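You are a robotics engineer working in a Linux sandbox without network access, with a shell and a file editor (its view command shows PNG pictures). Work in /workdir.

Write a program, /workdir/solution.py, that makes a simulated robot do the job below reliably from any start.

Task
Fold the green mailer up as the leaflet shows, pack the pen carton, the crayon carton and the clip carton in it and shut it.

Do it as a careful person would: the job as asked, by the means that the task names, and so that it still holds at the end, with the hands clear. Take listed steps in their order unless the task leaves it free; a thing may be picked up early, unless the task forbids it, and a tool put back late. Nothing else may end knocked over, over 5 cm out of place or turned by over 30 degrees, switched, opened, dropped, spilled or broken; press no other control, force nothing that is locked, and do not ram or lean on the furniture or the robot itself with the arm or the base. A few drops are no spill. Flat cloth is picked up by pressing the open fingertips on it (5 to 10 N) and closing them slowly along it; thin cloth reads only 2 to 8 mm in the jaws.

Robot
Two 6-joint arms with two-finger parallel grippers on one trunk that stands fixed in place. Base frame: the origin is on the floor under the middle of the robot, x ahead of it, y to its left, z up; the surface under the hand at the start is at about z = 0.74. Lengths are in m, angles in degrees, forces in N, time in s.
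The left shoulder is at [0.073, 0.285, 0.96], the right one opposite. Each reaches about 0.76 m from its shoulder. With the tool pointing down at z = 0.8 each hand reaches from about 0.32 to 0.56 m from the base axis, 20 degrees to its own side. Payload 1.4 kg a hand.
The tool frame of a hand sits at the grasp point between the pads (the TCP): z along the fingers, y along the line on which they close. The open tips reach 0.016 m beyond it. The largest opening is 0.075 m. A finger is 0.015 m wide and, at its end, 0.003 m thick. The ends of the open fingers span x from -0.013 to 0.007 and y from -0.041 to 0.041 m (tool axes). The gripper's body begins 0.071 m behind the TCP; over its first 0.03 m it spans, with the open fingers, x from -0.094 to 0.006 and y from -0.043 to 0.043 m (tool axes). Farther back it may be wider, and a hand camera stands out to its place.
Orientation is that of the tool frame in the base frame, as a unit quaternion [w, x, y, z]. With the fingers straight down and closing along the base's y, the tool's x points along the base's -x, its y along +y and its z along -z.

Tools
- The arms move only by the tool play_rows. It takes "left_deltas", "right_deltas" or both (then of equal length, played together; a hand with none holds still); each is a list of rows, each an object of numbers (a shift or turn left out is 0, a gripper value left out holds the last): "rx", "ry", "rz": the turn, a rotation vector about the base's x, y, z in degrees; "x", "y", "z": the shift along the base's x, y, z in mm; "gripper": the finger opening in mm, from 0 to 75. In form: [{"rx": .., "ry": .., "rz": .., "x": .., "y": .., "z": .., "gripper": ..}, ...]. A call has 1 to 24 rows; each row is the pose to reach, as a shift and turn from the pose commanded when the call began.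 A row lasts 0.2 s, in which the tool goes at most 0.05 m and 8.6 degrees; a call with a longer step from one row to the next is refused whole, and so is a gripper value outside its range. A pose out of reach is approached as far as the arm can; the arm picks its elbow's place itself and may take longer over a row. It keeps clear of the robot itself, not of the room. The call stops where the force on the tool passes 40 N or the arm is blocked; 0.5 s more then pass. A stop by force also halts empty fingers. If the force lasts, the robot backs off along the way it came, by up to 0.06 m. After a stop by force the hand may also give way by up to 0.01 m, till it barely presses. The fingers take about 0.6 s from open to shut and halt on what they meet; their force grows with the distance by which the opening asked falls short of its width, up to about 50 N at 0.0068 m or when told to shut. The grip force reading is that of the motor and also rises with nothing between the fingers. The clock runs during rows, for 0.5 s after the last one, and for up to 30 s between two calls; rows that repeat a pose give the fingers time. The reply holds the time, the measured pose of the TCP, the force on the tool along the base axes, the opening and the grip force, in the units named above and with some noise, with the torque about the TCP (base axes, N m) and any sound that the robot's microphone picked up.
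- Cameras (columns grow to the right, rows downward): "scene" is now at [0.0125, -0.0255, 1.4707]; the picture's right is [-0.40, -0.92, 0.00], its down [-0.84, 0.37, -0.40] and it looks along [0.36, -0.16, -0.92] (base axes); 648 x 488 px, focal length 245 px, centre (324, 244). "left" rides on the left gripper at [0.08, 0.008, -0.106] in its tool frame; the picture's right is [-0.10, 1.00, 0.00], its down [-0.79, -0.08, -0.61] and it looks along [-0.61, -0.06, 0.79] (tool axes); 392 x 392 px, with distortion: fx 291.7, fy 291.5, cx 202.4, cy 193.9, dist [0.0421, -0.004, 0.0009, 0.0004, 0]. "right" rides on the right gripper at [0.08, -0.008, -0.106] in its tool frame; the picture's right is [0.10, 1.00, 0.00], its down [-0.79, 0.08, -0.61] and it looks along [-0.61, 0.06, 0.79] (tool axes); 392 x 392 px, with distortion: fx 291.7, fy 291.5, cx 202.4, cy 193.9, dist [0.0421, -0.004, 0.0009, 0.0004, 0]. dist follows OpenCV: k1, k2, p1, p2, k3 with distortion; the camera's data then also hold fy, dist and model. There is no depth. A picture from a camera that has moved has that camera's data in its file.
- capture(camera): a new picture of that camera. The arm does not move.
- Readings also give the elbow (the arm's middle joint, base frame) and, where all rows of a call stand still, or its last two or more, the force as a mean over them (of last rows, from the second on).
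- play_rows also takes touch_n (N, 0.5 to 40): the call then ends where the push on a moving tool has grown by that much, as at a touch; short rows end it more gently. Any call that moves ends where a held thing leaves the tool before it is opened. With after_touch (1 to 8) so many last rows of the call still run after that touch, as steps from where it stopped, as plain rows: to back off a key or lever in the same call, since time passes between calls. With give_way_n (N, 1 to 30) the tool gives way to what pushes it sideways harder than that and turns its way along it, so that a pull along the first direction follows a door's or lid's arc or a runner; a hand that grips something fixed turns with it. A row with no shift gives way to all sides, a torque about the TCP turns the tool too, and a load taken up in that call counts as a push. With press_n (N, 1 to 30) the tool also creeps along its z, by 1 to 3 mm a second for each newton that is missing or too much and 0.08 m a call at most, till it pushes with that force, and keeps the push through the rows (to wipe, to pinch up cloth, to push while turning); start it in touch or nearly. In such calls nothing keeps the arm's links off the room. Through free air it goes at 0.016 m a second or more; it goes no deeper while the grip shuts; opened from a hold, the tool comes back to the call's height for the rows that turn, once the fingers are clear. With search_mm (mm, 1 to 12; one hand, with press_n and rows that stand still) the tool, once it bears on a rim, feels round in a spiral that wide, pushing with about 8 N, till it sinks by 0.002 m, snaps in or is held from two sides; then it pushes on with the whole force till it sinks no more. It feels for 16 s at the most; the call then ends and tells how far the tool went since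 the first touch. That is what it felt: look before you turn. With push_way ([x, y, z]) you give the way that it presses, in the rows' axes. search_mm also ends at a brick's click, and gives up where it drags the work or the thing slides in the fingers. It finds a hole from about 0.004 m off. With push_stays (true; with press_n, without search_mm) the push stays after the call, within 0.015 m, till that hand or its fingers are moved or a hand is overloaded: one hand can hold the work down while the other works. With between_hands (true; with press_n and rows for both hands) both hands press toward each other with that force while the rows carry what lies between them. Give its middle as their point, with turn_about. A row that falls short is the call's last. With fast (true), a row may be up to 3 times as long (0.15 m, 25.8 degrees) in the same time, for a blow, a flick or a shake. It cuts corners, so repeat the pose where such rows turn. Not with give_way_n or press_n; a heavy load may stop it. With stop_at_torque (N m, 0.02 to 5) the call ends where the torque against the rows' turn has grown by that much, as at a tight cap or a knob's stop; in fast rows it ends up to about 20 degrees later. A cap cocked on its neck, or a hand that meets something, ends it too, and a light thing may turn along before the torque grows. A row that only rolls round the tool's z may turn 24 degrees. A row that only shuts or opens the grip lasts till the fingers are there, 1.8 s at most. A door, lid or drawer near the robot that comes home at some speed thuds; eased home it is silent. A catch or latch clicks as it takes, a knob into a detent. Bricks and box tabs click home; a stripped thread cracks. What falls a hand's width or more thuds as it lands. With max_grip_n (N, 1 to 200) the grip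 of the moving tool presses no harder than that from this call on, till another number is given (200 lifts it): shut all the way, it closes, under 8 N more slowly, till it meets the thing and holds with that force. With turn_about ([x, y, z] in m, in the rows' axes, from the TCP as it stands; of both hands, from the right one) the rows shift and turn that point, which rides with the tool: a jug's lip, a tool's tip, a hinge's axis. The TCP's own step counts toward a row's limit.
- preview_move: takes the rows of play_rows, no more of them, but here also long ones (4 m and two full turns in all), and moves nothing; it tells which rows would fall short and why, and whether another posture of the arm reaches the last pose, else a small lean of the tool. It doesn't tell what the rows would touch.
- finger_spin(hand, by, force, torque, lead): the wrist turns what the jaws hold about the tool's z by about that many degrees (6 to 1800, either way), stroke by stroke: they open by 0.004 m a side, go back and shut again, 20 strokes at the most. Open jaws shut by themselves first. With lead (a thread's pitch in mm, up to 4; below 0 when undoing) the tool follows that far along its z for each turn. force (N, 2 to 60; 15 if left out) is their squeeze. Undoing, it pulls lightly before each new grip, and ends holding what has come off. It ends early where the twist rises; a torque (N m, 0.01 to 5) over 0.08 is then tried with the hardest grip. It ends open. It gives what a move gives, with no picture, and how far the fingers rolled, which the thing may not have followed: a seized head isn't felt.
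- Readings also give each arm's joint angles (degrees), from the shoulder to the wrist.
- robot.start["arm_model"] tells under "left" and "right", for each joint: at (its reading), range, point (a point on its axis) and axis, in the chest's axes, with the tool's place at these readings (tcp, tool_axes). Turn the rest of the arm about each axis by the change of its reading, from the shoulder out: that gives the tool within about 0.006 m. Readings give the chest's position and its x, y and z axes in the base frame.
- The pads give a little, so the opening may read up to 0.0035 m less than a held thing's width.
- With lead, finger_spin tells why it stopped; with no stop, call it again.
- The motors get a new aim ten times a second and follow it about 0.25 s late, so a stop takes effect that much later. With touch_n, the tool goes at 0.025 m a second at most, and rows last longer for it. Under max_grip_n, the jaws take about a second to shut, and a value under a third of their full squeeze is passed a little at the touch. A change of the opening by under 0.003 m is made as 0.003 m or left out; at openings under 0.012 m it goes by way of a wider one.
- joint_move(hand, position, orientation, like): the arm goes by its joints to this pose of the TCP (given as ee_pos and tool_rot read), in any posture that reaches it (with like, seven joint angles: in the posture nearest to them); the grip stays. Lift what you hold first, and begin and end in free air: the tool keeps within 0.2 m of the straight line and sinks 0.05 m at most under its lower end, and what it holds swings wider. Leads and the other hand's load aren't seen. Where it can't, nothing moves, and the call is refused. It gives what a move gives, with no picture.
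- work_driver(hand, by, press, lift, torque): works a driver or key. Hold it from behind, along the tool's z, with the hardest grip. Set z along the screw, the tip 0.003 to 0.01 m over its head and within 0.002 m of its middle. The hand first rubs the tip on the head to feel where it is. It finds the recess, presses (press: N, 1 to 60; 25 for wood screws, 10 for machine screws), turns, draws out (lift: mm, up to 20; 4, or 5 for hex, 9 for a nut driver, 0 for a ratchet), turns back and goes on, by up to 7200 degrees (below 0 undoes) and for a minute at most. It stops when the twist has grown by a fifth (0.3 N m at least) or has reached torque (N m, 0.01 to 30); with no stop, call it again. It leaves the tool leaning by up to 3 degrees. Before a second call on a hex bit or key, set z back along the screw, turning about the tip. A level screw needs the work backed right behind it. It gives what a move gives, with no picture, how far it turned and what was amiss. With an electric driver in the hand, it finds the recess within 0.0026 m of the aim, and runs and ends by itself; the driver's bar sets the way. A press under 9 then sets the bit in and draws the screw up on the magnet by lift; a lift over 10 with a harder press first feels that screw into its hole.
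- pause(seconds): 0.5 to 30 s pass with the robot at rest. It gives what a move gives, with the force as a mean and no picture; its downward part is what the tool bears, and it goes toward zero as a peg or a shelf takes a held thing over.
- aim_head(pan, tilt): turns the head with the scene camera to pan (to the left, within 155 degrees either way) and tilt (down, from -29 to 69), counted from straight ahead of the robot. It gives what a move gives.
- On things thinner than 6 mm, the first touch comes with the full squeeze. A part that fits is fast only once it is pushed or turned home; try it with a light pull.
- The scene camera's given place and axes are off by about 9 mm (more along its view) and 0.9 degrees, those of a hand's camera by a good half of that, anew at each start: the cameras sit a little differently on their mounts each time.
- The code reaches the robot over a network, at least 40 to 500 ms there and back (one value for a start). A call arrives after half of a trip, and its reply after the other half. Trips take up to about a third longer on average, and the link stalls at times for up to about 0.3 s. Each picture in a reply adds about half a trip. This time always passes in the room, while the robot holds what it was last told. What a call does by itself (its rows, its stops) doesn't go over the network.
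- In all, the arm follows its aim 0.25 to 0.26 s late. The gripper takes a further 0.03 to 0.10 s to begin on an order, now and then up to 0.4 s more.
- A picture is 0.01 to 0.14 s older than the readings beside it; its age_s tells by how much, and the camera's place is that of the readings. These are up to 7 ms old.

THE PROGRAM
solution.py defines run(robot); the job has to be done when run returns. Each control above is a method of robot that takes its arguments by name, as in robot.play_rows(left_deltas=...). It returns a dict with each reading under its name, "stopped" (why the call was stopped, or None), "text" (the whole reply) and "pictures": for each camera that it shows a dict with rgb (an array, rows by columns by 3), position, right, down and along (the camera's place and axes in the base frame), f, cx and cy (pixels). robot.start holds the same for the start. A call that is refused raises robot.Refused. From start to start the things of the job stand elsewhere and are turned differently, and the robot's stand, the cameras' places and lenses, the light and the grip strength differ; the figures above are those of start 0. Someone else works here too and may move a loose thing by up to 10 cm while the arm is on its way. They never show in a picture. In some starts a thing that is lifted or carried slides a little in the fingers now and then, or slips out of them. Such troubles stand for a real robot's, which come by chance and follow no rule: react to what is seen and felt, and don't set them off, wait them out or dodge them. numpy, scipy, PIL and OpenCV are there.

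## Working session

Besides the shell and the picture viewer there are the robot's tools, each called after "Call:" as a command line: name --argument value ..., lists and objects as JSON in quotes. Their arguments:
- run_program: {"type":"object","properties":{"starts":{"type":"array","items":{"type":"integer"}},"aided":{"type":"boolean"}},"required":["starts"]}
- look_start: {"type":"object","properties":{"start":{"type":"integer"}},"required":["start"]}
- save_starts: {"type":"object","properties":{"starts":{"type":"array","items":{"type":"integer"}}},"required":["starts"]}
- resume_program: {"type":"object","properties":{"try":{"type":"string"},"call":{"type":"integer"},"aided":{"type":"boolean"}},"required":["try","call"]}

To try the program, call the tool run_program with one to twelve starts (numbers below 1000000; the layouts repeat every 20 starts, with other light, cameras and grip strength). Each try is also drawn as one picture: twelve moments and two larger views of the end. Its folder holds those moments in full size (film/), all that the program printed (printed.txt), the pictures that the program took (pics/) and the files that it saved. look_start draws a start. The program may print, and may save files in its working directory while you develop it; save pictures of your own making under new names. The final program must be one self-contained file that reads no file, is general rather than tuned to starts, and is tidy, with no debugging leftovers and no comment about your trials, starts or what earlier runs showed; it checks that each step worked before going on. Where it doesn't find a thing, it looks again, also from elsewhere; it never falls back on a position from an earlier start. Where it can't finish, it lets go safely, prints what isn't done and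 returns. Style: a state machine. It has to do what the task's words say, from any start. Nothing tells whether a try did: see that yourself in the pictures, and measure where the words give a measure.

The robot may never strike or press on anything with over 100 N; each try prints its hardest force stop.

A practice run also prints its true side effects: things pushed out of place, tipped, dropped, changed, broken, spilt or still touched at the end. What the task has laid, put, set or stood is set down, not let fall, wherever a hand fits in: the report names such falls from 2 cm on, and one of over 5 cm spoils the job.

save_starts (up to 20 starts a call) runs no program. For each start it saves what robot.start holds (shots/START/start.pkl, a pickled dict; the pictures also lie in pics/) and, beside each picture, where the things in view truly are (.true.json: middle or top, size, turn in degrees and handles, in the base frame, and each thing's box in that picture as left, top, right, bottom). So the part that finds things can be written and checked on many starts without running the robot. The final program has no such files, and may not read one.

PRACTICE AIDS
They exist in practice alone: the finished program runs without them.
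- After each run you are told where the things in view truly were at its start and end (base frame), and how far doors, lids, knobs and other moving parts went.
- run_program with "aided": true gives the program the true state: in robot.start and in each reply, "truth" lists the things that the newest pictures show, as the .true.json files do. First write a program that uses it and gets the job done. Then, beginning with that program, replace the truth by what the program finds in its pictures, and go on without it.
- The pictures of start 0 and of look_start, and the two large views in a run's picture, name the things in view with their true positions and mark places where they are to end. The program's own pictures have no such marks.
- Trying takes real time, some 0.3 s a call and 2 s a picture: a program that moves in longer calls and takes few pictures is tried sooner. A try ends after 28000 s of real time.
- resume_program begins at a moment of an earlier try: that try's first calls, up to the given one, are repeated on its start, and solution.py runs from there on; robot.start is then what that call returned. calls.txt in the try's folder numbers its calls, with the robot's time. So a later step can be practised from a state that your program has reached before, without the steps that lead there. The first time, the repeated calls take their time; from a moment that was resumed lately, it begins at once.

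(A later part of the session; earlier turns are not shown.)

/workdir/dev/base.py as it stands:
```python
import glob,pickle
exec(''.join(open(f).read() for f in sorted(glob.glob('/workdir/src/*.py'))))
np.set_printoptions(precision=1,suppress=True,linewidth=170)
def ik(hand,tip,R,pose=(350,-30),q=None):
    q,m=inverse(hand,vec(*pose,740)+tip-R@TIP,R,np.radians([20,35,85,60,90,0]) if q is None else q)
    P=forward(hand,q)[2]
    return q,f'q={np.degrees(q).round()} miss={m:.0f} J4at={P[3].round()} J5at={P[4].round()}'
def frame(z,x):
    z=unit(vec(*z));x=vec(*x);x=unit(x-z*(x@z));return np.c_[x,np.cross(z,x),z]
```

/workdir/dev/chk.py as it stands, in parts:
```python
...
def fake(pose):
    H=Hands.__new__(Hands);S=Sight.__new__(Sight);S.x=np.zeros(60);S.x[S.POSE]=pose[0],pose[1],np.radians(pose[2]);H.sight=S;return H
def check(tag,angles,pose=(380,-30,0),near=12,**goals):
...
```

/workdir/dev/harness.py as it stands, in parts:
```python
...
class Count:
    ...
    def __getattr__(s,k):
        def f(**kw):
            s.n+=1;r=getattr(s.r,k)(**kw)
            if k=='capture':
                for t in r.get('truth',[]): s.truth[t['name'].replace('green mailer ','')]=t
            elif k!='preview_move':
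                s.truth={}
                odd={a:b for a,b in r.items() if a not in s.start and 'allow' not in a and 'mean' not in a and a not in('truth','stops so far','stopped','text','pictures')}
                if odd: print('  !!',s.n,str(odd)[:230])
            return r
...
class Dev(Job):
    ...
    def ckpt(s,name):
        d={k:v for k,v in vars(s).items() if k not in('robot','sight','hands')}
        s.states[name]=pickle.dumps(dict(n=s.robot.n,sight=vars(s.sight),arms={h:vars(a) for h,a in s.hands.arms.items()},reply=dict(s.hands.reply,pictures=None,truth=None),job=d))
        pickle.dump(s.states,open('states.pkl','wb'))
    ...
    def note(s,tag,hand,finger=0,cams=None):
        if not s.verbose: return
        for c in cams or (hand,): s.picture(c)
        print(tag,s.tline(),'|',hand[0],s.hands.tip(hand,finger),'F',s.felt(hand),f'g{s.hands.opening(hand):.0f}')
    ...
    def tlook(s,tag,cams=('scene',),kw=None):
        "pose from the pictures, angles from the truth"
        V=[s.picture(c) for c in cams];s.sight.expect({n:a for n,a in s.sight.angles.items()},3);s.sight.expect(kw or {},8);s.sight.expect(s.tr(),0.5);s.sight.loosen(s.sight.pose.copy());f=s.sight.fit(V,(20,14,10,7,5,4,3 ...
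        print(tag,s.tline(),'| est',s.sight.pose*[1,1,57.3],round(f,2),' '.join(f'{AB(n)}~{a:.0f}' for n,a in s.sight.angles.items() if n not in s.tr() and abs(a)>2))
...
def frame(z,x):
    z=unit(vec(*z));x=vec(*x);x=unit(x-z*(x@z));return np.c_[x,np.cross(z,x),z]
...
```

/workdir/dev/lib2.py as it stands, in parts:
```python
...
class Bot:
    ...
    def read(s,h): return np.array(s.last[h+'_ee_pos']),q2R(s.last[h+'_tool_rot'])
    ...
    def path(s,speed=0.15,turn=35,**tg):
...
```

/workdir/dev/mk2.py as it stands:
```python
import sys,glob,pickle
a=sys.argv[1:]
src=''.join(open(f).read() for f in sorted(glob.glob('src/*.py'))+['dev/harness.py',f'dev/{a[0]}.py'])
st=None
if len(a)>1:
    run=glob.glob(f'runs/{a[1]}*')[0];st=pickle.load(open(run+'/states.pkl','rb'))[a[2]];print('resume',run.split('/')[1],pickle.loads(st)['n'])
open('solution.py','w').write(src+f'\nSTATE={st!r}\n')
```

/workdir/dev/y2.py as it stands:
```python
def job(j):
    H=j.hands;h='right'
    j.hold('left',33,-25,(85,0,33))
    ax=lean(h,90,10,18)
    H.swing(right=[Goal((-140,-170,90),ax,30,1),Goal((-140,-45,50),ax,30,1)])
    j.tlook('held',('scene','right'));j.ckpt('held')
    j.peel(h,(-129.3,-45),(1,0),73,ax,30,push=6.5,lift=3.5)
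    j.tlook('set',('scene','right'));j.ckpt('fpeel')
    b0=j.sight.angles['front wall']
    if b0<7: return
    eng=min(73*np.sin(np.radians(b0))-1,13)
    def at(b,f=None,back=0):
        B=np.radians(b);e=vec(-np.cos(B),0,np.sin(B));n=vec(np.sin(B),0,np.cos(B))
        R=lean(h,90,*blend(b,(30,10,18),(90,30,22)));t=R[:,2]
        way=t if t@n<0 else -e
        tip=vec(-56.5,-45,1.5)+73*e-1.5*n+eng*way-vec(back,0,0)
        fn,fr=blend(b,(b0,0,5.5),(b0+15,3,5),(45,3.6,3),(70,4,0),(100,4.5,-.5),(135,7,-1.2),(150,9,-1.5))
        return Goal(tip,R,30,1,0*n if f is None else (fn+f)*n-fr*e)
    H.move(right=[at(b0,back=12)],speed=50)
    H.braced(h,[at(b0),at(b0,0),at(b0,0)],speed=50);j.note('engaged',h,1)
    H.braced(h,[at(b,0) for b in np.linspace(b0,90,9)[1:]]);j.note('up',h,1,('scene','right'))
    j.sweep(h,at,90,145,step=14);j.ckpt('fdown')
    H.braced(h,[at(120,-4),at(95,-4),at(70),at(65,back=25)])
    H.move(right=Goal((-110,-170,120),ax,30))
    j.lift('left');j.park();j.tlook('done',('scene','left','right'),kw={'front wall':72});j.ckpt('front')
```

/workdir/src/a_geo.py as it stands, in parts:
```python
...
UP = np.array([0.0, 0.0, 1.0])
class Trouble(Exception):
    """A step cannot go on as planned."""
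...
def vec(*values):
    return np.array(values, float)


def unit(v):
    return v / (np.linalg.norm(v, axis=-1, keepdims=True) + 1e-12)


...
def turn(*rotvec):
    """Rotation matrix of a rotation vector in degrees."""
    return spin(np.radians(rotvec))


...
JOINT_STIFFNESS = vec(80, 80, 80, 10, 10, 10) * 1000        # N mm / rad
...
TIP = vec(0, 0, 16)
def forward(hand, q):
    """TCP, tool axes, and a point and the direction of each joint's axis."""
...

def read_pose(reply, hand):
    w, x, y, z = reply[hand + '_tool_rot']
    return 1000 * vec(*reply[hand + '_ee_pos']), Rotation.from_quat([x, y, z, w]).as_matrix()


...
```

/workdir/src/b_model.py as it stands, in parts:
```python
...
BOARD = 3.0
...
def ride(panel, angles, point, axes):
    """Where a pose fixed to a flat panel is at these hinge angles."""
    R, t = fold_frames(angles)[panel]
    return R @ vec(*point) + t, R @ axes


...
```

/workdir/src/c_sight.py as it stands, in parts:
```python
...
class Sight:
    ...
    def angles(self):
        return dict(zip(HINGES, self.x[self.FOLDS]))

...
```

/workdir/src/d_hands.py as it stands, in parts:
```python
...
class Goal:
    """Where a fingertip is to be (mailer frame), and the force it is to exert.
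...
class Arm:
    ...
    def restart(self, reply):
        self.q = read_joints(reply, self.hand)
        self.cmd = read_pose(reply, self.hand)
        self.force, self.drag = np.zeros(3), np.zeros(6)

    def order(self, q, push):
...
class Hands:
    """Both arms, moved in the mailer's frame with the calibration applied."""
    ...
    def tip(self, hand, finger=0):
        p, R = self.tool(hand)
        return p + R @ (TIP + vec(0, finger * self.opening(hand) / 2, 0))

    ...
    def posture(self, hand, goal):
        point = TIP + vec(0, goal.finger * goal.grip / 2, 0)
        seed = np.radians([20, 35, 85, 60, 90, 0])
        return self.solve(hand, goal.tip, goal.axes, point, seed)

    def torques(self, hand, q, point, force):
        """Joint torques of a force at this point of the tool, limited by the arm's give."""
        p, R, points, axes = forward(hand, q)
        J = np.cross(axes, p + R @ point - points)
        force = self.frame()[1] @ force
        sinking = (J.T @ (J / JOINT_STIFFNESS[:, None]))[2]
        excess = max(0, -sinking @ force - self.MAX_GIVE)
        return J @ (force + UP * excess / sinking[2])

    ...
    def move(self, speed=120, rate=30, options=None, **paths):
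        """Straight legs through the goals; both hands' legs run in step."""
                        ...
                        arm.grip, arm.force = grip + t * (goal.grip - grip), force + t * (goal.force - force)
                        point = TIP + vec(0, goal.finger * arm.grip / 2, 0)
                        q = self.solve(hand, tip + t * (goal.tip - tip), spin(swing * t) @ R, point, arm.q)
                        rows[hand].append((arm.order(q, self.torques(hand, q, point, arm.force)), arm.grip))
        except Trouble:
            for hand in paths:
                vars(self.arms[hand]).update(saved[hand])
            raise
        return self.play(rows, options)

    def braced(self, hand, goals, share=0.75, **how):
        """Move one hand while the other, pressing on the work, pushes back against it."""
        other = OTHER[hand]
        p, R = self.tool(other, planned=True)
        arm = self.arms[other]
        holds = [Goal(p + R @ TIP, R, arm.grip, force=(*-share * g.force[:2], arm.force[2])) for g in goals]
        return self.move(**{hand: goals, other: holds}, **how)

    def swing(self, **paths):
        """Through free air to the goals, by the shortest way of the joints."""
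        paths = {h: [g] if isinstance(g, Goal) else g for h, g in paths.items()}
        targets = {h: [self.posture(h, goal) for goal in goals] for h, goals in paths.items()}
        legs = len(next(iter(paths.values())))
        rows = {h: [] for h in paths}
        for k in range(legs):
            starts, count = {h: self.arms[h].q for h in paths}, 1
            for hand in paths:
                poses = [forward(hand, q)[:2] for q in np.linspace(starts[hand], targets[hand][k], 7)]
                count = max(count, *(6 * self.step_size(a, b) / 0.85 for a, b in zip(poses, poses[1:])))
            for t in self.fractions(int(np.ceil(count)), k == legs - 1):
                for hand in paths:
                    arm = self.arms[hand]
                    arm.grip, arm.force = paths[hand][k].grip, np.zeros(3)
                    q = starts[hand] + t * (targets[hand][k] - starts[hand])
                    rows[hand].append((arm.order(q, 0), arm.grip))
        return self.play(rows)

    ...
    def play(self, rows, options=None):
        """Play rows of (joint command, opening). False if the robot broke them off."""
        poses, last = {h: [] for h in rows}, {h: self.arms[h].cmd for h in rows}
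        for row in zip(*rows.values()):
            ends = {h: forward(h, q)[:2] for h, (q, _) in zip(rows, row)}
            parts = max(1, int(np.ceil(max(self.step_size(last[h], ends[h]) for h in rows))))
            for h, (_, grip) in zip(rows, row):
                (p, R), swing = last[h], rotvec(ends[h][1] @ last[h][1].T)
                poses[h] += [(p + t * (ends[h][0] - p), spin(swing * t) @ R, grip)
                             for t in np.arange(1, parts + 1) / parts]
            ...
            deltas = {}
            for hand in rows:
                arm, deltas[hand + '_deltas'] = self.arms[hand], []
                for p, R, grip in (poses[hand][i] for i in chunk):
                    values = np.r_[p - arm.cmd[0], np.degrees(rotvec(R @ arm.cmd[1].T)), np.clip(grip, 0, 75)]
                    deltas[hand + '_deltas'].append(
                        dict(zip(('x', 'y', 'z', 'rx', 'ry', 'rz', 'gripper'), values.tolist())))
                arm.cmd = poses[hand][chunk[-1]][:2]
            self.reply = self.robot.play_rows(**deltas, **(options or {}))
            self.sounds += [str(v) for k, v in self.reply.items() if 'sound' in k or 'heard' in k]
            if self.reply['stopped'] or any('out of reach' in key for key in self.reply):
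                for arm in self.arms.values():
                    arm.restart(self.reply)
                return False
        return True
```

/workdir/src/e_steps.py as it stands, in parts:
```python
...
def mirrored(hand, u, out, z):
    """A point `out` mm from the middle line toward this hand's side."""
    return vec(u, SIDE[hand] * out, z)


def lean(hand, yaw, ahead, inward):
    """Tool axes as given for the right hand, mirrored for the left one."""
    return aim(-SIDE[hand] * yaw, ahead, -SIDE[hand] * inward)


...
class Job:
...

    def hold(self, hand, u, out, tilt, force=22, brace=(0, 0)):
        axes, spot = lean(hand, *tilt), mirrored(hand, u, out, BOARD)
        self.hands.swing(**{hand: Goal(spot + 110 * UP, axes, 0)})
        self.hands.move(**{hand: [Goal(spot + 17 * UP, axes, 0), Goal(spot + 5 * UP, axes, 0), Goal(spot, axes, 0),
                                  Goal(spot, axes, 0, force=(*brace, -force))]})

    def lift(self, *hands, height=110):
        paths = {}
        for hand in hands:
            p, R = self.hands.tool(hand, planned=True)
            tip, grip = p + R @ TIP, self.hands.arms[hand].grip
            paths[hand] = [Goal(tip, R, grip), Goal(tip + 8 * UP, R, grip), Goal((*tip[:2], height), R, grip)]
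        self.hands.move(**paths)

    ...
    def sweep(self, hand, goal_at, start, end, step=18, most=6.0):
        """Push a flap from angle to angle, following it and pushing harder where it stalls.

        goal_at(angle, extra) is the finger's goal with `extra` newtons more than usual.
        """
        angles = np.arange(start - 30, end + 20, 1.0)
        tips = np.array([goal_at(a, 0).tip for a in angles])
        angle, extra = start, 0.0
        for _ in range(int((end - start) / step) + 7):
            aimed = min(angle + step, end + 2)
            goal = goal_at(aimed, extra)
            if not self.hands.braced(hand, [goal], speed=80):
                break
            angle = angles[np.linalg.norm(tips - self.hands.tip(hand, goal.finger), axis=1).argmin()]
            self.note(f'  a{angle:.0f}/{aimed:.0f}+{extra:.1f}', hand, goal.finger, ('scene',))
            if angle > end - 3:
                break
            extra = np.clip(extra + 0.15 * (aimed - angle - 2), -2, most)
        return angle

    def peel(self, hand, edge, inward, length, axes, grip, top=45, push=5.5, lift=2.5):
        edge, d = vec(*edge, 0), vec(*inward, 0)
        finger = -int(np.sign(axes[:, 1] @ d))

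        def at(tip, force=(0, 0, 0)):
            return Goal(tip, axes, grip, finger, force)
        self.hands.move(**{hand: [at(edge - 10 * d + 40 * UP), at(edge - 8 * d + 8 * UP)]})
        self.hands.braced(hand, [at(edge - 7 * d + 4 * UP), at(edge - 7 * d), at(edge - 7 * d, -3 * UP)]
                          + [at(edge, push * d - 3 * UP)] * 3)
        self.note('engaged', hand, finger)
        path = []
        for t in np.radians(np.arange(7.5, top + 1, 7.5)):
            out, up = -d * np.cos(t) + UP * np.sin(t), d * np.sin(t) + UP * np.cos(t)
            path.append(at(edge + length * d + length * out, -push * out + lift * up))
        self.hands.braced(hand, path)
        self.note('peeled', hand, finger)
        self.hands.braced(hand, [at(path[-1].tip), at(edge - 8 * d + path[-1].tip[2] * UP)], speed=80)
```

```bash
cd /workdir; cp -r src dev/src_v1; python - <<'EOF'
s=open('src/d_hands.py').read()
a=s.index('    def braced(');b=s.index('    def swing(')
s=s[:a]+'''    def press(self, hand, force):
        """From a light touch, press straight down and keep pressing."""
        arm = self.arms[hand]
        way = arm.pressing = -unit(compliance(hand, arm.q, TIP)[2])
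        self.send(press_n=float(-way[2] * force), push_way=way.tolist(), push_stays=True,
                  **{hand + '_deltas': [{}] * 18})

    def ease(self, hand):
        """Take the press back, the way it was built up, till the fingertips come free."""
        arm, level = self.arms[hand], self.tip(hand)[2]
        for _ in range(14):
            step = np.clip(3 * (self.reply[hand + '_ft_force'][2] - 3), 10, 45)
            self.reply = self.robot.play_rows(**{hand + '_deltas': [dict(zip('xyz', (-step * arm.pressing).tolist()))]})
            if self.tip(hand)[2] > level + 7:
                break
        arm.restart(self.reply)

    def resync(self, hand):
        """In free air, bring the robot's command and our record of it together again."""
        reply = self.reply
        self.reply = self.robot.joint_move(hand=hand, position=reply[hand + '_ee_pos'],
                                           orientation=reply[hand + '_tool_rot'], like=reply[hand + '_joint angles'])
        self.arms[hand].restart(reply)

'''+s[b:]
a=s.index('            self.reply = self.robot.play_rows(**deltas')
s=s[:a]+'''            self.send(**deltas, **(options or {}))

    def send(self, **call):
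        self.reply = self.robot.play_rows(**call)
        self.sounds += [str(v) for k, v in self.reply.items() if 'sound' in k or 'heard' in k]
        short = [value for key, value in self.reply.items() if 'out of reach' in key]
        if self.reply['stopped'] or short:
            for arm in self.arms.values():
                arm.restart(self.reply)
            raise Trouble(f'a move was broken off: {self.reply["stopped"] or short[0]}')


'''
s=s.replace('''        self.force, self.drag = np.zeros(3), np.zeros(6)
''','''        self.force, self.drag, self.pressing = np.zeros(3), np.zeros(6), None
''').replace('"""Play rows of (joint command, opening). False if the robot broke them off."""','"""Play rows of (joint command, opening)."""').replace('return self.play(','self.play(')
s=s.replace('''        p, R, points, axes = forward(hand, q)
        J = np.cross(axes, p + R @ point - points)
        force = self.frame()[1] @ force
        sinking = (J.T @ (J / JOINT_STIFFNESS[:, None]))[2]
        excess = max(0, -sinking @ force - self.MAX_GIVE)
        return J @ (force + UP * excess / sinking[2])''','''        force, sinking = self.frame()[1] @ force, compliance(hand, q, point)[2]
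        excess = max(0, -sinking @ force - self.MAX_GIVE)
        return levers(hand, q, point) @ (force + UP * excess / sinking[2])''')
open('src/d_hands.py','w').write(s)
s=open('src/a_geo.py').read()
s=s.replace('''def read_pose(''','''def levers(hand, q, point):
    """How this point of the tool moves with each joint."""
    p, R, points, axes = forward(hand, q)
    return np.cross(axes, p + R @ point - points)


def compliance(hand, q, point):
    """How far this point of the tool gives per newton."""
    J = levers(hand, q, point)
    return J.T @ (J / JOINT_STIFFNESS[:, None])


def read_pose(''')
open('src/a_geo.py','w').write(s)
s=open('src/e_steps.py').read()
a=s.index('    def hold(');b=s.index('    def lift(')
s=s[:a]+'''    def hold(self, hand, u, out, tilt, force=20):
        axes, spot = lean(hand, *tilt), mirrored(hand, u, out, BOARD)
        self.hands.swing(**{hand: Goal(spot + 120 * UP, axes, 0)})
        self.hands.move(**{hand: Goal(spot + 8 * UP, axes, 0)})
        self.hands.move(**{hand: [Goal(spot, axes, 0), Goal(spot, axes, 0, force=-8 * UP)]}, speed=25)
        self.hands.press(hand, force)

    def unhold(self, hand):
        self.hands.ease(hand)
        self.lift(hand, height=120)
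        self.hands.resync(hand)

'''+s[b:]
s=s.replace('''            if not self.hands.braced(hand, [goal], speed=80):
                break
''','''            self.hands.move(**{hand: goal}, speed=80)
''')
import re
s=s.replace('''self.hands.braced(hand, [at(edge - 7 * d + 4 * UP), at(edge - 7 * d), at(edge - 7 * d, -3 * UP)]
                          + [at(edge, push * d - 3 * UP)] * 3)''','''self.hands.move(**{hand: [at(edge - 7 * d + 4 * UP), at(edge - 7 * d), at(edge - 7 * d, -3 * UP)]
                           + [at(edge, push * d - 3 * UP)] * 3})''').replace('self.hands.braced(hand, path)','self.hands.move(**{hand: path})').replace('self.hands.braced(hand, [at(path[-1].tip), at(edge - 8 * d + path[-1].tip[2] * UP)], speed=80)','self.hands.move(**{hand: [at(path[-1].tip), at(edge - 8 * d + path[-1].tip[2] * UP)]}, speed=80)')
open('src/e_steps.py','w').write(s+'\n')
s=open('dev/harness.py').read()
s=s.replace("and 'mean' not in a","and 'mean' not in a and 'pressing' not in a")
open('dev/harness.py','w').write(s)
s=open('dev/y2.py').read()
s=s.replace("j.hold('left',33,-25,(85,0,33))","j.hold('left',20,15,(72,0,25))").replace('-45','-68').replace("H.braced(h,","H.move(right=").replace("j.lift('left')","j.unhold('left')")
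open('dev/y2.py','w').write(s)
EOF
python dev/mk2.py y2 030 dragged
```

```text
resume 030_start8 109
```

Call:
resume_program --try "030_start8" --call 109 --aided true

```text
start 8: the program ran to its end; ended at 184 s after 15 calls; force stops 0; side effects: pen mailer is still touched; picture: runs/035_start8/film.png
truly, at the start (base frame, m): green mailer middle [0.373, -0.047, 0.741], turned -86.0 degrees; pen carton middle [0.566, 0.187, 0.748], turned -64.0 degrees; green mailer inside top [0.377, -0.047, 0.743], turned -86.0 degrees; crayon carton middle [0.404, 0.281, 0.748], turned -97.0 degrees; clip carton middle [0.422, -0.38, 0.749], turned -116.0 degrees; green mailer right front ear middle [0.291, -0.179, 0.741], turned to -0.0 degrees (shut 90.0, open 0.0); green mailer front wall middle [0.28, -0.054, 0.741], turned to 0.0 degrees (shut 90.0, open 0.0); green mailer right outer wall middle [0.383, -0.187, 0.741], turned to -0.0 degrees (shut 90.0, open 0.0); green mailer right wall top middle [0.386, -0.226, 0.741], turned to 0.0 degrees (shut 90.0, open 0.0); green mailer right inner wall middle [0.389, -0.265, 0.741], turned to 0.0 degrees (shut 90.0, open 0.0); green mailer right back ear middle [0.473, -0.165, 0.741], turned to 0.0 degrees (shut 90.0, open 0.0); green mailer back wall middle [0.466, -0.04, 0.741], turned to -0.0 degrees (shut 90.0, open 0.0); green mailer left front ear middle [0.272, 0.071, 0.741], turned to -0.0 degrees (shut 90.0, open 0.0); green mailer left outer wall middle [0.363, 0.093, 0.741], turned to -0.0 degrees (shut 90.0, open 0.0); green mailer right lid wing middle [0.565, -0.152, 0.741], turned to 0.0 degrees (shut 90.0, open 0.0); green mailer left back ear middle [0.455, 0.085, 0.741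], turned to 0.0 degrees (shut 90.0, open 0.0)
truly, at the end (base frame, m): green mailer middle [0.385, -0.034, 0.741], turned -88.0 degrees; pen carton middle [0.566, 0.187, 0.748], turned -64.0 degrees; green mailer inside top [0.389, -0.033, 0.743], turned -88.0 degrees; crayon carton middle [0.404, 0.281, 0.748], turned -97.0 degrees; clip carton middle [0.422, -0.38, 0.749], turned -116.0 degrees; green mailer back wall middle [0.454, -0.032, 0.776], turned to 69.8 degrees (shut 90.0, open 0.0); green mailer right front ear middle [0.297, -0.161, 0.742], turned to 0.0 degrees (shut 90.0, open 0.0); green mailer front wall middle [0.292, -0.036, 0.742], turned to 0.8 degrees (shut 90.0, open 0.0); green mailer left back ear middle [0.455, 0.093, 0.772], turned to -13.8 degrees (shut 90.0, open 0.0); green mailer left outer wall middle [0.381, 0.106, 0.742], turned to 0.0 degrees (shut 90.0, open 0.0); green mailer lid middle [0.512, -0.03, 0.841], turned to -35.8 degrees (shut 90.0, open 0.0); green mailer left front ear middle [0.29, 0.089, 0.742], turned to 0.8 degrees (shut 90.0, open 0.0); green mailer left wall top middle [0.38, 0.146, 0.742], turned to 0.1 degrees (shut 90.0, open 0.0); green mailer right back ear middle [0.462, -0.156, 0.772], turned to -13.8 degrees (shut 90.0, open 0.0); green mailer left lid wing middle [0.508, 0.089, 0.841], turned to 0.3 degrees (shut 90.0, open 0.0); green mailer right outer wall middle [0.389, -0.174, 0.742], turned to 0.0 degrees (shut 90.0, open 0.0)
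truly, parts that move: green mailer right front ear turns from 90 (shut) to 0 (open) degrees: -0 at the start, -0 to -0 on the way, 0 at the end; green mailer front wall turns from 90 (shut) to 0 (open) degrees: 0 at the start, 0 to 0.8 on the way, 0.8 at the end; green mailer right outer wall turns from 90 (shut) to 0 (open) degrees: -0 at the start, -0 to -0 on the way, 0 at the end; green mailer right wall top turns from 90 (shut) to 0 (open) degrees: 0 at the start, 0 to 0 on the way, 0 at the end; green mailer right inner wall turns from 90 (shut) to 0 (open) degrees: 0 at the start, 0 to 0 on the way, -0 at the end; green mailer right back ear turns from 90 (shut) to 0 (open) degrees: 0 at the start, -13.8 to 0 on the way, -13.8 at the end; green mailer back wall turns from 90 (shut) to 0 (open) degrees: -0 at the start, -0 to 69.8 on the way, 69.8 at the end; green mailer left front ear turns from 90 (shut) to 0 (open) degrees: -0 at the start, -0 to 0.8 on the way, 0.8 at the end
held bw=70 lbe=-14 lid=-36 rbe=-14 @381,-33,0 | est [372.8 -23.1   2. ] 0.75 rlw~12
engaged bw=70 lbe=-14 lid=-36 rbe=-14 @381,-33,0 | r [-136.   -69.7    2.1] F [  9.3   1.3 -11.6] g31
peeled bw=70 lbe=-14 lid=-36 rbe=-14 @385,-34,2 | r [-61.4 -54.6  69.3] F [-0.3 -0.1  0.8] g30
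set bw=70 lbe=-14 lid=-36 rbe=-14 @385,-34,2 | est [376.  -23.9   3.3] 0.72 rlw~11
```

```bash
cd /workdir; python - <<'EOF'
s=open('src/e_steps.py').read()
a=s.index('    def peel(')
s=s[:a]+'''    def peel(self, hand, edge, inward, length, axes, grip, top=45, push=6.5, lift=2.5):
        """Lift a flat flap by the friction of a finger that is pushed against its edge."""
        edge, d = vec(*edge, 0), vec(*inward, 0)
        finger = -int(np.sign(axes[:, 1] @ d))

        def go(*steps, **how):
            self.hands.move(**{hand: [Goal(tip, axes, grip, finger, force) for tip, force in steps]}, **how)
            return self.hands.tip(hand, finger)
        free, start = np.zeros(3), edge - 7 * d
        go((start - 3 * d + 40 * UP, free), (start + 8 * UP, free))
        edge[2] = go((start, free), (start, -2 * UP), speed=25)[2]
        self.note('landed', hand, finger)
        go(*[(edge, 0.5 * push * d - UP)] * 2, (edge, push * d - UP))
        self.note('slid', hand, finger)
        edge = go(*[(edge, push * d - 2.5 * UP)] * 2)
        self.note('engaged', hand, finger)
        path = []
        for t in np.radians(np.arange(7.5, top + 1, 7.5)):
            out, up = -d * np.cos(t) + UP * np.sin(t), d * np.sin(t) + UP * np.cos(t)
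            path.append((edge + length * d + length * out, -push * out + lift * up))
        tip = go(*path)
        self.note('peeled', hand, finger)
        go((tip, free), (edge - 8 * d + tip[2] * UP, free), speed=80)
'''
open('src/e_steps.py','w').write(s)
s=open('dev/y2.py').read()
s=s.replace('''    j.peel(h,(-129.3,-68),(1,0),73,ax,30,push=6.5,lift=3.5)
    j.tlook('set',('scene','right'));j.ckpt('fpeel')
    b0=j.sight.angles['front wall']
    if b0<7: return
''','''    for k in range(3):
        j.peel(h,(-129.3,-68),(1,0),73,ax,30,push=7+k,lift=3)
        j.tlook('set',('scene','right'));j.ckpt('fpeel')
        b0=j.sight.angles['front wall']
        if b0>7: break
    else: return
''')
open('dev/y2.py','w').write(s)
EOF
python dev/mk2.py y2 030 dragged
```

```text
resume 030_start8 109
```

Call:
resume_program --try "030_start8" --call 109 --aided true

```text
start 8: the program ran to its end; ended at 198 s after 29 calls; force stops 0; side effects: pen mailer is still touched; picture: runs/036_start8/film.png
truly, at the start (base frame, m): green mailer middle [0.373, -0.047, 0.741], turned -86.0 degrees; pen carton middle [0.566, 0.187, 0.748], turned -64.0 degrees; green mailer inside top [0.377, -0.047, 0.743], turned -86.0 degrees; crayon carton middle [0.404, 0.281, 0.748], turned -97.0 degrees; clip carton middle [0.422, -0.38, 0.749], turned -116.0 degrees; green mailer right front ear middle [0.291, -0.179, 0.741], turned to -0.0 degrees (shut 90.0, open 0.0); green mailer front wall middle [0.28, -0.054, 0.741], turned to 0.0 degrees (shut 90.0, open 0.0); green mailer right outer wall middle [0.383, -0.187, 0.741], turned to -0.0 degrees (shut 90.0, open 0.0); green mailer right wall top middle [0.386, -0.226, 0.741], turned to 0.0 degrees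 (shut 90.0, open 0.0); green mailer right inner wall middle [0.389, -0.265, 0.741], turned to 0.0 degrees (shut 90.0, open 0.0); green mailer right back ear middle [0.473, -0.165, 0.741], turned to 0.0 degrees (shut 90.0, open 0.0); green mailer back wall middle [0.466, -0.04, 0.741], turned to -0.0 degrees (shut 90.0, open 0.0); green mailer left front ear middle [0.272, 0.071, 0.741], turned to -0.0 degrees (shut 90.0, open 0.0); green mailer left outer wall middle [0.363, 0.093, 0.741], turned to -0.0 degrees (shut 90.0, open 0.0); green mailer right lid wing middle [0.565, -0.152, 0.741], turned to 0.0 degrees (shut 90.0, open 0.0); green mailer left back ear middle [0.455, 0.085, 0.741], turned to 0.0 degrees (shut 90.0, open 0.0)
truly, at the end (base frame, m): green mailer middle [0.388, -0.034, 0.741], turned -87.0 degrees; pen carton middle [0.566, 0.187, 0.748], turned -64.0 degrees; green mailer inside top [0.392, -0.034, 0.743], turned -87.0 degrees; crayon carton middle [0.404, 0.281, 0.748], turned -97.0 degrees; clip carton middle [0.422, -0.38, 0.749], turned -116.0 degrees; green mailer back wall middle [0.457, -0.03, 0.776], turned to 69.7 degrees (shut 90.0, open 0.0); green mailer left back ear middle [0.455, 0.094, 0.772], turned to -13.8 degrees (shut 90.0, open 0.0); green mailer left outer wall middle [0.38, 0.105, 0.742], turned to 0.1 degrees (shut 90.0, open 0.0); green mailer front wall middle [0.295, -0.04, 0.741], turned to -0.0 degrees (shut 90.0, open 0.0); green mailer right back ear middle [0.469, -0.154, 0.772], turned to -13.8 degrees (shut 90.0, open 0.0); green mailer lid middle [0.515, -0.027, 0.841], turned to -35.7 degrees (shut 90.0, open 0.0); green mailer right outer wall middle [0.396, -0.174, 0.742], turned to 0.1 degrees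 (shut 90.0, open 0.0); green mailer right lid wing middle [0.518, -0.146, 0.845], turned to 12.3 degrees (shut 90.0, open 0.0); green mailer left front ear middle [0.289, 0.085, 0.742], turned to 0.8 degrees (shut 90.0, open 0.0); green mailer left wall top middle [0.378, 0.145, 0.742], turned to 0.0 degrees (shut 90.0, open 0.0); green mailer right front ear middle [0.304, -0.164, 0.742], turned to 0.1 degrees (shut 90.0, open 0.0)
truly, parts that move: green mailer right front ear turns from 90 (shut) to 0 (open) degrees: -0 at the start, -0 to 0.1 on the way, 0.1 at the end; green mailer front wall turns from 90 (shut) to 0 (open) degrees: 0 at the start, 0 to 0.3 on the way, -0 at the end; green mailer right outer wall turns from 90 (shut) to 0 (open) degrees: -0 at the start, -0 to 0.1 on the way, 0.1 at the end; green mailer right wall top turns from 90 (shut) to 0 (open) degrees: 0 at the start, 0 to 0 on the way, 0 at the end; green mailer right inner wall turns from 90 (shut) to 0 (open) degrees: 0 at the start, 0 to 0 on the way, -0 at the end; green mailer right back ear turns from 90 (shut) to 0 (open) degrees: 0 at the start, -13.8 to 0 on the way, -13.8 at the end; green mailer back wall turns from 90 (shut) to 0 (open) degrees: -0 at the start, -0 to 69.7 on the way, 69.7 at the end; green mailer left front ear turns from 90 (shut) to 0 (open) degrees: -0 at the start, -0 to 0.8 on the way, 0.8 at the end
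held bw=70 lbe=-14 lid=-36 rbe=-14 @381,-33,0 | est [372.9 -23.1   2. ] 0.74 rlw~12
landed bw=70 lbe=-14 lid=-36 rbe=-14 @381,-33,0 | r [-137.8  -69.5    2. ] F [  3.    1.9 -13.4] g30
slid bw=70 lbe=-14 lid=-36 @385,-34,2 | r [-91.5 -52.7  17.1] F [ 4.4  1.4 -7.4] g30
engaged bw=70 lbe=-14 lid=-36 @385,-34,2 | r [-85.9 -51.3  18.8] F [ 2.9  0.9 -5.9] g30
peeled bw=70 lbe=-14 lid=-36 rbe=-14 rlw=12 @385,-34,2 | r [-19.9 -42.9  83.9] F [-2.  -1.   4.4] g30
set bw=70 lbe=-14 lid=-36 rbe=-14 @385,-34,2 | est [376.9 -24.5   4. ] 0.86 rlw~11
landed bw=70 lbe=-14 lid=-36 rbe=-14 @385,-34,2 | r [-137.4  -69.5    1.9] F [  2.9   1.8 -12.9] g30
slid bw=70 lbe=-14 lid=-36 @388,-34,3 | r [-101.4  -58.1   11.6] F [ 5.6  0.9 -6.9] g30
engaged bw=70 lbe=-14 lid=-36 @388,-34,3 | r [-78.2 -49.1  20.6] F [ 2.4  0.4 -5.3] g30
peeled bw=70 lbe=-14 lid=-36 rbe=-14 rlw=12 @388,-34,3 | r [ -7.4 -40.   88.7] F [ 0.4 -0.1  0.6] g30
  !! 138 {'right hand out of reach, approached as far as the arm can': 'row 4 (row 4: the arm would meet the other arm; short by 0.001 m and 5.0 degrees)'}
TROUBLE a move was broken off: row 4 (row 4: the arm would meet the other arm; short by 0.001 m and 5.0 degrees)
```

```bash
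cd /workdir; cat > dev/k2.py <<'EOF'
exec(open('dev/chk.py').read())
def slope(h,g,pose=(380,-30,0)):
    H=fake(pose);q=H.posture(h,g);C=compliance(h,q,TIP+vec(0,g.finger*g.grip/2,0));K=np.linalg.inv(C)
    return f'Kzz {K[2,2]:.1f} dz/du {-K[2,0]/K[2,2]:.2f} dz/dv {-K[2,1]/K[2,2]:.2f} give(10N down) {-10*C[2]}'
for t,g in (((90,10,18),30),((90,10,0),70),((90,6,0),70),((90,8,8),75),((-70,8,10),70)):
    try: print(t,g,slope('right',Goal((-129,-20,0),lean('right',*t),g,1 if t[0]>0 else -1)))
    except Trouble as e: print(e)
print('wing',slope('right',Goal((194,-154,0),lean('right',0,10,10),60,-1),(340,-27,0)))
print('side',slope('right',Goal((0,-252,0),lean('right',0,0,10),60,-1)))
A={'back wall':70,'lid':-36}
for ht in ((72,0,25),(50,0,25),(50,-5,30),(-60,0,12),(-65,-5,15),(20,0,25)):
  for hu in (15,):
    hold=Goal((hu,0,3),lean('left',*ht),0,force=(-3,0,-20));print(ht)
    for b in (0,40):
        B=np.radians(b);check(b,dict(A,**{'front wall':b}),left=hold,right=Goal((-56.5-73*np.cos(B),-20,73*np.sin(B)),lean('right',90,8,5),70,1,(7,0,0)))
EOF
python dev/k2.py
```

```text
(90, 10, 18) 30 Kzz 1.3 dz/du 0.21 dz/dv 0.24 give(10N down) [-19.6 -24.8 -17.8]
(90, 10, 0) 70 Kzz 0.7 dz/du 0.12 dz/dv 0.02 give(10N down) [ -8.   -4.2 -15. ]
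(90, 6, 0) 70 Kzz 0.7 dz/du 0.07 dz/dv 0.01 give(10N down) [ -5.   -2.8 -15.1]
(90, 8, 8) 75 Kzz 0.8 dz/du 0.10 dz/dv 0.12 give(10N down) [ -9.6 -12.1 -14.2]
(-70, 8, 10) 70 Kzz 1.2 dz/du 0.04 dz/dv 0.40 give(10N down) [-13.9 -26.8 -19.7]
wing Kzz 0.4 dz/du 0.26 dz/dv 0.09 give(10N down) [-23.8  -6.8 -34.7]
side Kzz 0.6 dz/du 0.05 dz/dv 0.03 give(10N down) [ -4.4  -1.3 -15.7]
(72, 0, 25)
0: [l] [r] gap 20/-23 (fore-J5m)
40: [l] [r tip+1>fw:0] gap -15/-38 (fore-J5m)
(50, 0, 25)
0: [l body>lid:9] [r] gap 20/-12 (fore-J5m)
40: [l body>lid:9] [r tip+1>fw:0] gap -1/-28 (fore-J5m)
(50, -5, 30)
0: [l body>bw:4 body>lid:0 f+1>bw:12 f+1>lid:12] [r] gap 32/4 (fore-J5m)
40: [l body>bw:4 body>lid:0 f+1>bw:12 f+1>lid:12] [r tip+1>fw:0] gap 15/-17 (fore-J5m)
(-60, 0, 12)
0: [l body>bw:4 body>lbe:12 body>lid:0 body>llw:5] [r] gap 35/-5 (stalk-f2)
40: [l body>bw:4 body>lbe:12 body>lid:0 body>llw:5] [r tip+1>fw:0] gap 6/-24 (J4-corner)
(-65, -5, 15)
0: [l body>bw:0 body>lbe:5 body>lid:0 body>llw:4 f-1>bw:11] [r] gap 47/7 (cam-root)
40: [l body>bw:0 body>lbe:5 body>lid:0 body>llw:4 f-1>bw:11] [r tip+1>fw:0] gap 11/-12 (J4-corner)
(20, 0, 25)
0: [l body>bw:3 body>lid:0 f+1>bw:2 f+1>lid:1 f-1>bw:10 f-1>lid:10] [r] gap 13/-4 (stalk-corner)
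40: [l body>bw:3 body>lid:0 f+1>bw:2 f+1>lid:1 f-1>bw:10 f-1>lid:10] [r tip+1>fw:0] gap 9/-18 (J4-corner)
```

```bash
cd /workdir; python - <<'EOF'
s=open('src/d_hands.py').read()
s=s.replace('''        """From a light touch, press straight down and keep pressing."""
        arm = self.arms[hand]
        way = arm.pressing = -unit(compliance(hand, arm.q, TIP)[2])
        self.send(press_n=float(-way[2] * force), push_way=way.tolist(), push_stays=True,
                  **{hand + '_deltas': [{}] * 18})
''','''        """From a light touch, build up this force at the fingertips and keep it."""
        arm, force = self.arms[hand], self.frame()[1] @ force
        give = compliance(hand, arm.q, TIP) @ force
        way = arm.pressing = unit(give)
        for _ in range(1 + int(np.linalg.norm(give) > 105)):
            self.send(press_n=float(way @ force), push_way=way.tolist(), push_stays=True,
                      **{hand + '_deltas': [{}] * 16})
''')
open('src/d_hands.py','w').write(s)
s=open('src/e_steps.py').read()
s=s.replace("tilt, force=20):","tilt, force=20, brace=(0, 0)):").replace("self.hands.press(hand, force)","self.hands.press(hand, vec(*brace, -force))")
s=s.replace("""        go(*[(edge, 0.5 * push * d - UP)] * 2, (edge, push * d - UP))
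        self.note('slid', hand, finger)
        edge = go(*[(edge, push * d - 2.5 * UP)] * 2)
""","""        go(*[(edge + 2 * d, 0.4 * push * d - 2 * UP)] * 2)
        self.note('slid', hand, finger)
        edge = go(*[(edge + 2 * d, push * d - 2.5 * UP)] * 2)
""")
open('src/e_steps.py','w').write(s)
s=open('dev/y2.py').read()
s=s.replace("j.hold('left',20,15,(72,0,25))","j.hold('left',18,20,(72,0,25),26,(-3,0));print(H.reply['left_ft_force'])").replace("ax=lean(h,90,10,18)","ax=lean(h,90,8,10)").replace("ax,30,1","ax,70,1").replace("73,ax,30,push=7+k,lift=3","73,ax,70,top=38,push=6+k,lift=3").replace("H.move(right=[at(b0,back=12)],speed=50)","H.move(right=[Goal(at(b0,back=15).tip+15*UP,at(b0).axes,30,1),at(b0,back=12)],speed=50)")
open('dev/y2.py','w').write(s)
EOF
python dev/mk2.py y2 030 dragged
```

```text
resume 030_start8 109
```

Call:
resume_program --try "030_start8" --call 109 --aided true

```text
start 8: the program ran to its end; ended at 197 s after 28 calls; force stops 1, the hardest at 40 N; side effects: pen mailer is still touched; picture: runs/037_start8/film.png
truly, at the start (base frame, m): green mailer middle [0.373, -0.047, 0.741], turned -86.0 degrees; pen carton middle [0.566, 0.187, 0.748], turned -64.0 degrees; green mailer inside top [0.377, -0.047, 0.743], turned -86.0 degrees; crayon carton middle [0.404, 0.281, 0.748], turned -97.0 degrees; clip carton middle [0.422, -0.38, 0.749], turned -116.0 degrees; green mailer right front ear middle [0.291, -0.179, 0.741], turned to -0.0 degrees (shut 90.0, open 0.0); green mailer front wall middle [0.28, -0.054, 0.741], turned to 0.0 degrees (shut 90.0, open 0.0); green mailer right outer wall middle [0.383, -0.187, 0.741], turned to -0.0 degrees (shut 90.0, open 0.0); green mailer right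 wall top middle [0.386, -0.226, 0.741], turned to 0.0 degrees (shut 90.0, open 0.0); green mailer right inner wall middle [0.389, -0.265, 0.741], turned to 0.0 degrees (shut 90.0, open 0.0); green mailer right back ear middle [0.473, -0.165, 0.741], turned to 0.0 degrees (shut 90.0, open 0.0); green mailer back wall middle [0.466, -0.04, 0.741], turned to -0.0 degrees (shut 90.0, open 0.0); green mailer left front ear middle [0.272, 0.071, 0.741], turned to -0.0 degrees (shut 90.0, open 0.0); green mailer left outer wall middle [0.363, 0.093, 0.741], turned to -0.0 degrees (shut 90.0, open 0.0); green mailer right lid wing middle [0.565, -0.152, 0.741], turned to 0.0 degrees (shut 90.0, open 0.0); green mailer left back ear middle [0.455, 0.085, 0.741], turned to 0.0 degrees (shut 90.0, open 0.0)
truly, at the end (base frame, m): green mailer middle [0.39, -0.036, 0.741], turned -86.0 degrees; pen carton middle [0.566, 0.187, 0.748], turned -64.0 degrees; green mailer inside top [0.394, -0.036, 0.743], turned -86.0 degrees; crayon carton middle [0.404, 0.281, 0.748], turned -97.0 degrees; clip carton middle [0.422, -0.38, 0.749], turned -116.0 degrees; green mailer back wall middle [0.459, -0.031, 0.776], turned to 69.8 degrees (shut 90.0, open 0.0); green mailer front wall middle [0.297, -0.042, 0.742], turned to 0.1 degrees (shut 90.0, open 0.0); green mailer right front ear middle [0.307, -0.167, 0.742], turned to 0.1 degrees (shut 90.0, open 0.0); green mailer left back ear middle [0.456, 0.093, 0.772], turned to -13.8 degrees (shut 90.0, open 0.0); green mailer left outer wall middle [0.381, 0.104, 0.742], turned to 0.3 degrees (shut 90.0, open 0.0); green mailer right outer wall middle [0.399, -0.176, 0.742], turned to 0.1 degrees (shut 90.0, open 0.0); green mailer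 lid middle [0.517, -0.028, 0.841], turned to -35.8 degrees (shut 90.0, open 0.0); green mailer left front ear middle [0.29, 0.083, 0.742], turned to 0.8 degrees (shut 90.0, open 0.0); green mailer right wall top middle [0.402, -0.216, 0.742], turned to 0.0 degrees (shut 90.0, open 0.0); green mailer left wall top middle [0.378, 0.143, 0.742], turned to -0.0 degrees (shut 90.0, open 0.0); green mailer right back ear middle [0.472, -0.155, 0.772], turned to -13.8 degrees (shut 90.0, open 0.0)
truly, parts that move: green mailer right front ear turns from 90 (shut) to 0 (open) degrees: -0 at the start, -0 to 0.1 on the way, 0.1 at the end; green mailer front wall turns from 90 (shut) to 0 (open) degrees: 0 at the start, 0 to 0.9 on the way, 0.1 at the end; green mailer right outer wall turns from 90 (shut) to 0 (open) degrees: -0 at the start, -0 to 0.2 on the way, 0.1 at the end; green mailer right wall top turns from 90 (shut) to 0 (open) degrees: 0 at the start, 0 to 0 on the way, 0 at the end; green mailer right inner wall turns from 90 (shut) to 0 (open) degrees: 0 at the start, 0 to 0 on the way, -0 at the end; green mailer right back ear turns from 90 (shut) to 0 (open) degrees: 0 at the start, -13.8 to 0 on the way, -13.8 at the end; green mailer back wall turns from 90 (shut) to 0 (open) degrees: -0 at the start, -0 to 69.8 on the way, 69.8 at the end; green mailer left front ear turns from 90 (shut) to 0 (open) degrees: -0 at the start, -0 to 0.8 on the way, 0.8 at the end
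[-2.6, 4.2, 28.7]
held bw=70 lbe=-14 lid=-36 @381,-33,0 | est [372.9 -23.1   1.9] 0.8 rbe~-14 rlw~12
landed bw=70 lbe=-14 lid=-36 @381,-33,0 | r [-137.2  -69.8    0.8] F [ 1.7  0.2 -8.5] g70
slid bw=70 lbe=-14 lid=-36 @381,-33,0 | r [-128.5  -69.2    1.1] F [ 3.2  0.1 -4.5] g70
engaged bw=70 lbe=-14 lid=-36 @382,-34,0 | r [-126.8  -69.4    1.2] F [ 6.7  0.2 -4.8] g70
peeled bw=70 lbe=-14 lid=-36 rbe=-14 @384,-34,1 | r [-66.8 -51.9  56. ] F [-0.5 -0.7  2.2] g70
set bw=70 lbe=-14 lid=-36 rbe=-14 @384,-34,1 | est [374.9 -24.5   3. ] 0.82 rlw~11
landed bw=70 lbe=-14 lid=-36 @384,-34,1 | r [-137.3  -68.6    0.9] F [ 1.5  0.2 -8.5] g70
slid bw=70 lbe=-14 lid=-36 @384,-34,1 | r [-135.8  -68.7    1. ] F [ 4.7 -0.2 -6.6] g70
engaged bw=70 lbe=-14 lid=-36 @386,-35,2 | r [-123.4  -69.2    1.6] F [ 7.2  0.5 -5.5] g70
  !! 137 {'stopped in row 3 (left hand)': 'the force on the tool passed its limit at 40 N (the readings are from after the stop) (hand on the other arm); the commanded pose is now the measured one'}
TROUBLE a move was broken off: stopped in row 3 (left hand): the force on the tool passed its limit at 40 N (the readings are from after the stop) (hand on the other arm); the commanded pose is now the measured one
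```

```bash
cd /workdir
cat > dev/k3.py <<'EOF'
exec(open('dev/chk.py').read())
A={'back wall':70,'lid':-36,'right back ear':-14,'left back ear':-14,'right lid wing':12}
for tilt in ((90,5,35),(90,0,40),(90,10,40)):
  for g in (40,):
    for d,s in ((70,60),(45,50),(22,42)):
        p,_=ride('right back ear',A,(56.5+s,-100-d,1.5),np.eye(3))
        check(f'{tilt} {p}',A,(385,-30,0),right=Goal(p,lean('right',*tilt),g),left=Goal((-95,20,3),lean('left',72,0,25),0,force=(0,0,-20)))
p=vec(60,-122,42)
for a in (20,50):
    R=turn(0,-a,0);q=vec(-56.5,0,0)+R@(p-vec(-56.5,0,0))
    check(f'{a} {q}',{},(385,-30,0),right=Goal(q,turn(0,-a*.7,0)@lean('right',90,5,35),3,force=(0,0,3)),left=Goal((-95,20,3),lean('left',72,0,25),0,force=(0,0,-20)))
EOF
python dev/k3.py
```

```text
(90, 5, 35) [  92.9 -167.9   52.1]: [r f-1>rlw:7] [l robot39] gap 133/133 (corner-corner)
(90, 5, 35) [  83.8 -143.7   44.8]: [r f-1>rlw:0] [l robot39] gap 106/106 (corner-corner)
(90, 5, 35) [  75.9 -121.3   39.1]: [r f-1>rbe:6 f-1>rlw:0 tip-1>rbe:10] [l robot39] gap 83/83 (corner-corner)
(90, 0, 40) [  92.9 -167.9   52.1]: [r f-1>rlw:11] [l robot39] gap 146/146 (J5m-corner)
(90, 0, 40) [  83.8 -143.7   44.8]: [r f-1>rlw:0] [l robot39] gap 122/122 (corner-corner)
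(90, 0, 40) [  75.9 -121.3   39.1]: [r body>rlw:9 f-1>rbe:8 f-1>rlw:0 tip-1>rbe:11] [l robot39] gap 98/98 (corner-corner)
(90, 10, 40) [  92.9 -167.9   52.1]: [r f-1>rlw:12] [l robot39] gap 136/136 (corner-corner)
(90, 10, 40) [  83.8 -143.7   44.8]: [r f-1>rlw:0] [l robot39] gap 109/109 (corner-corner)
(90, 10, 40) [  75.9 -121.3   39.1]: [r f-1>rbe:4 f-1>rlw:0 tip-1>rbe:7] [l robot39] gap 85/85 (corner-corner)
20 [  38.6 -122.    79.3]: [r] [l robot39] gap 66/62 (J5m-corner)
50 [ -13.8 -122.   116.2]: [r] [l robot39] gap 59/59 (corner-corner)
```

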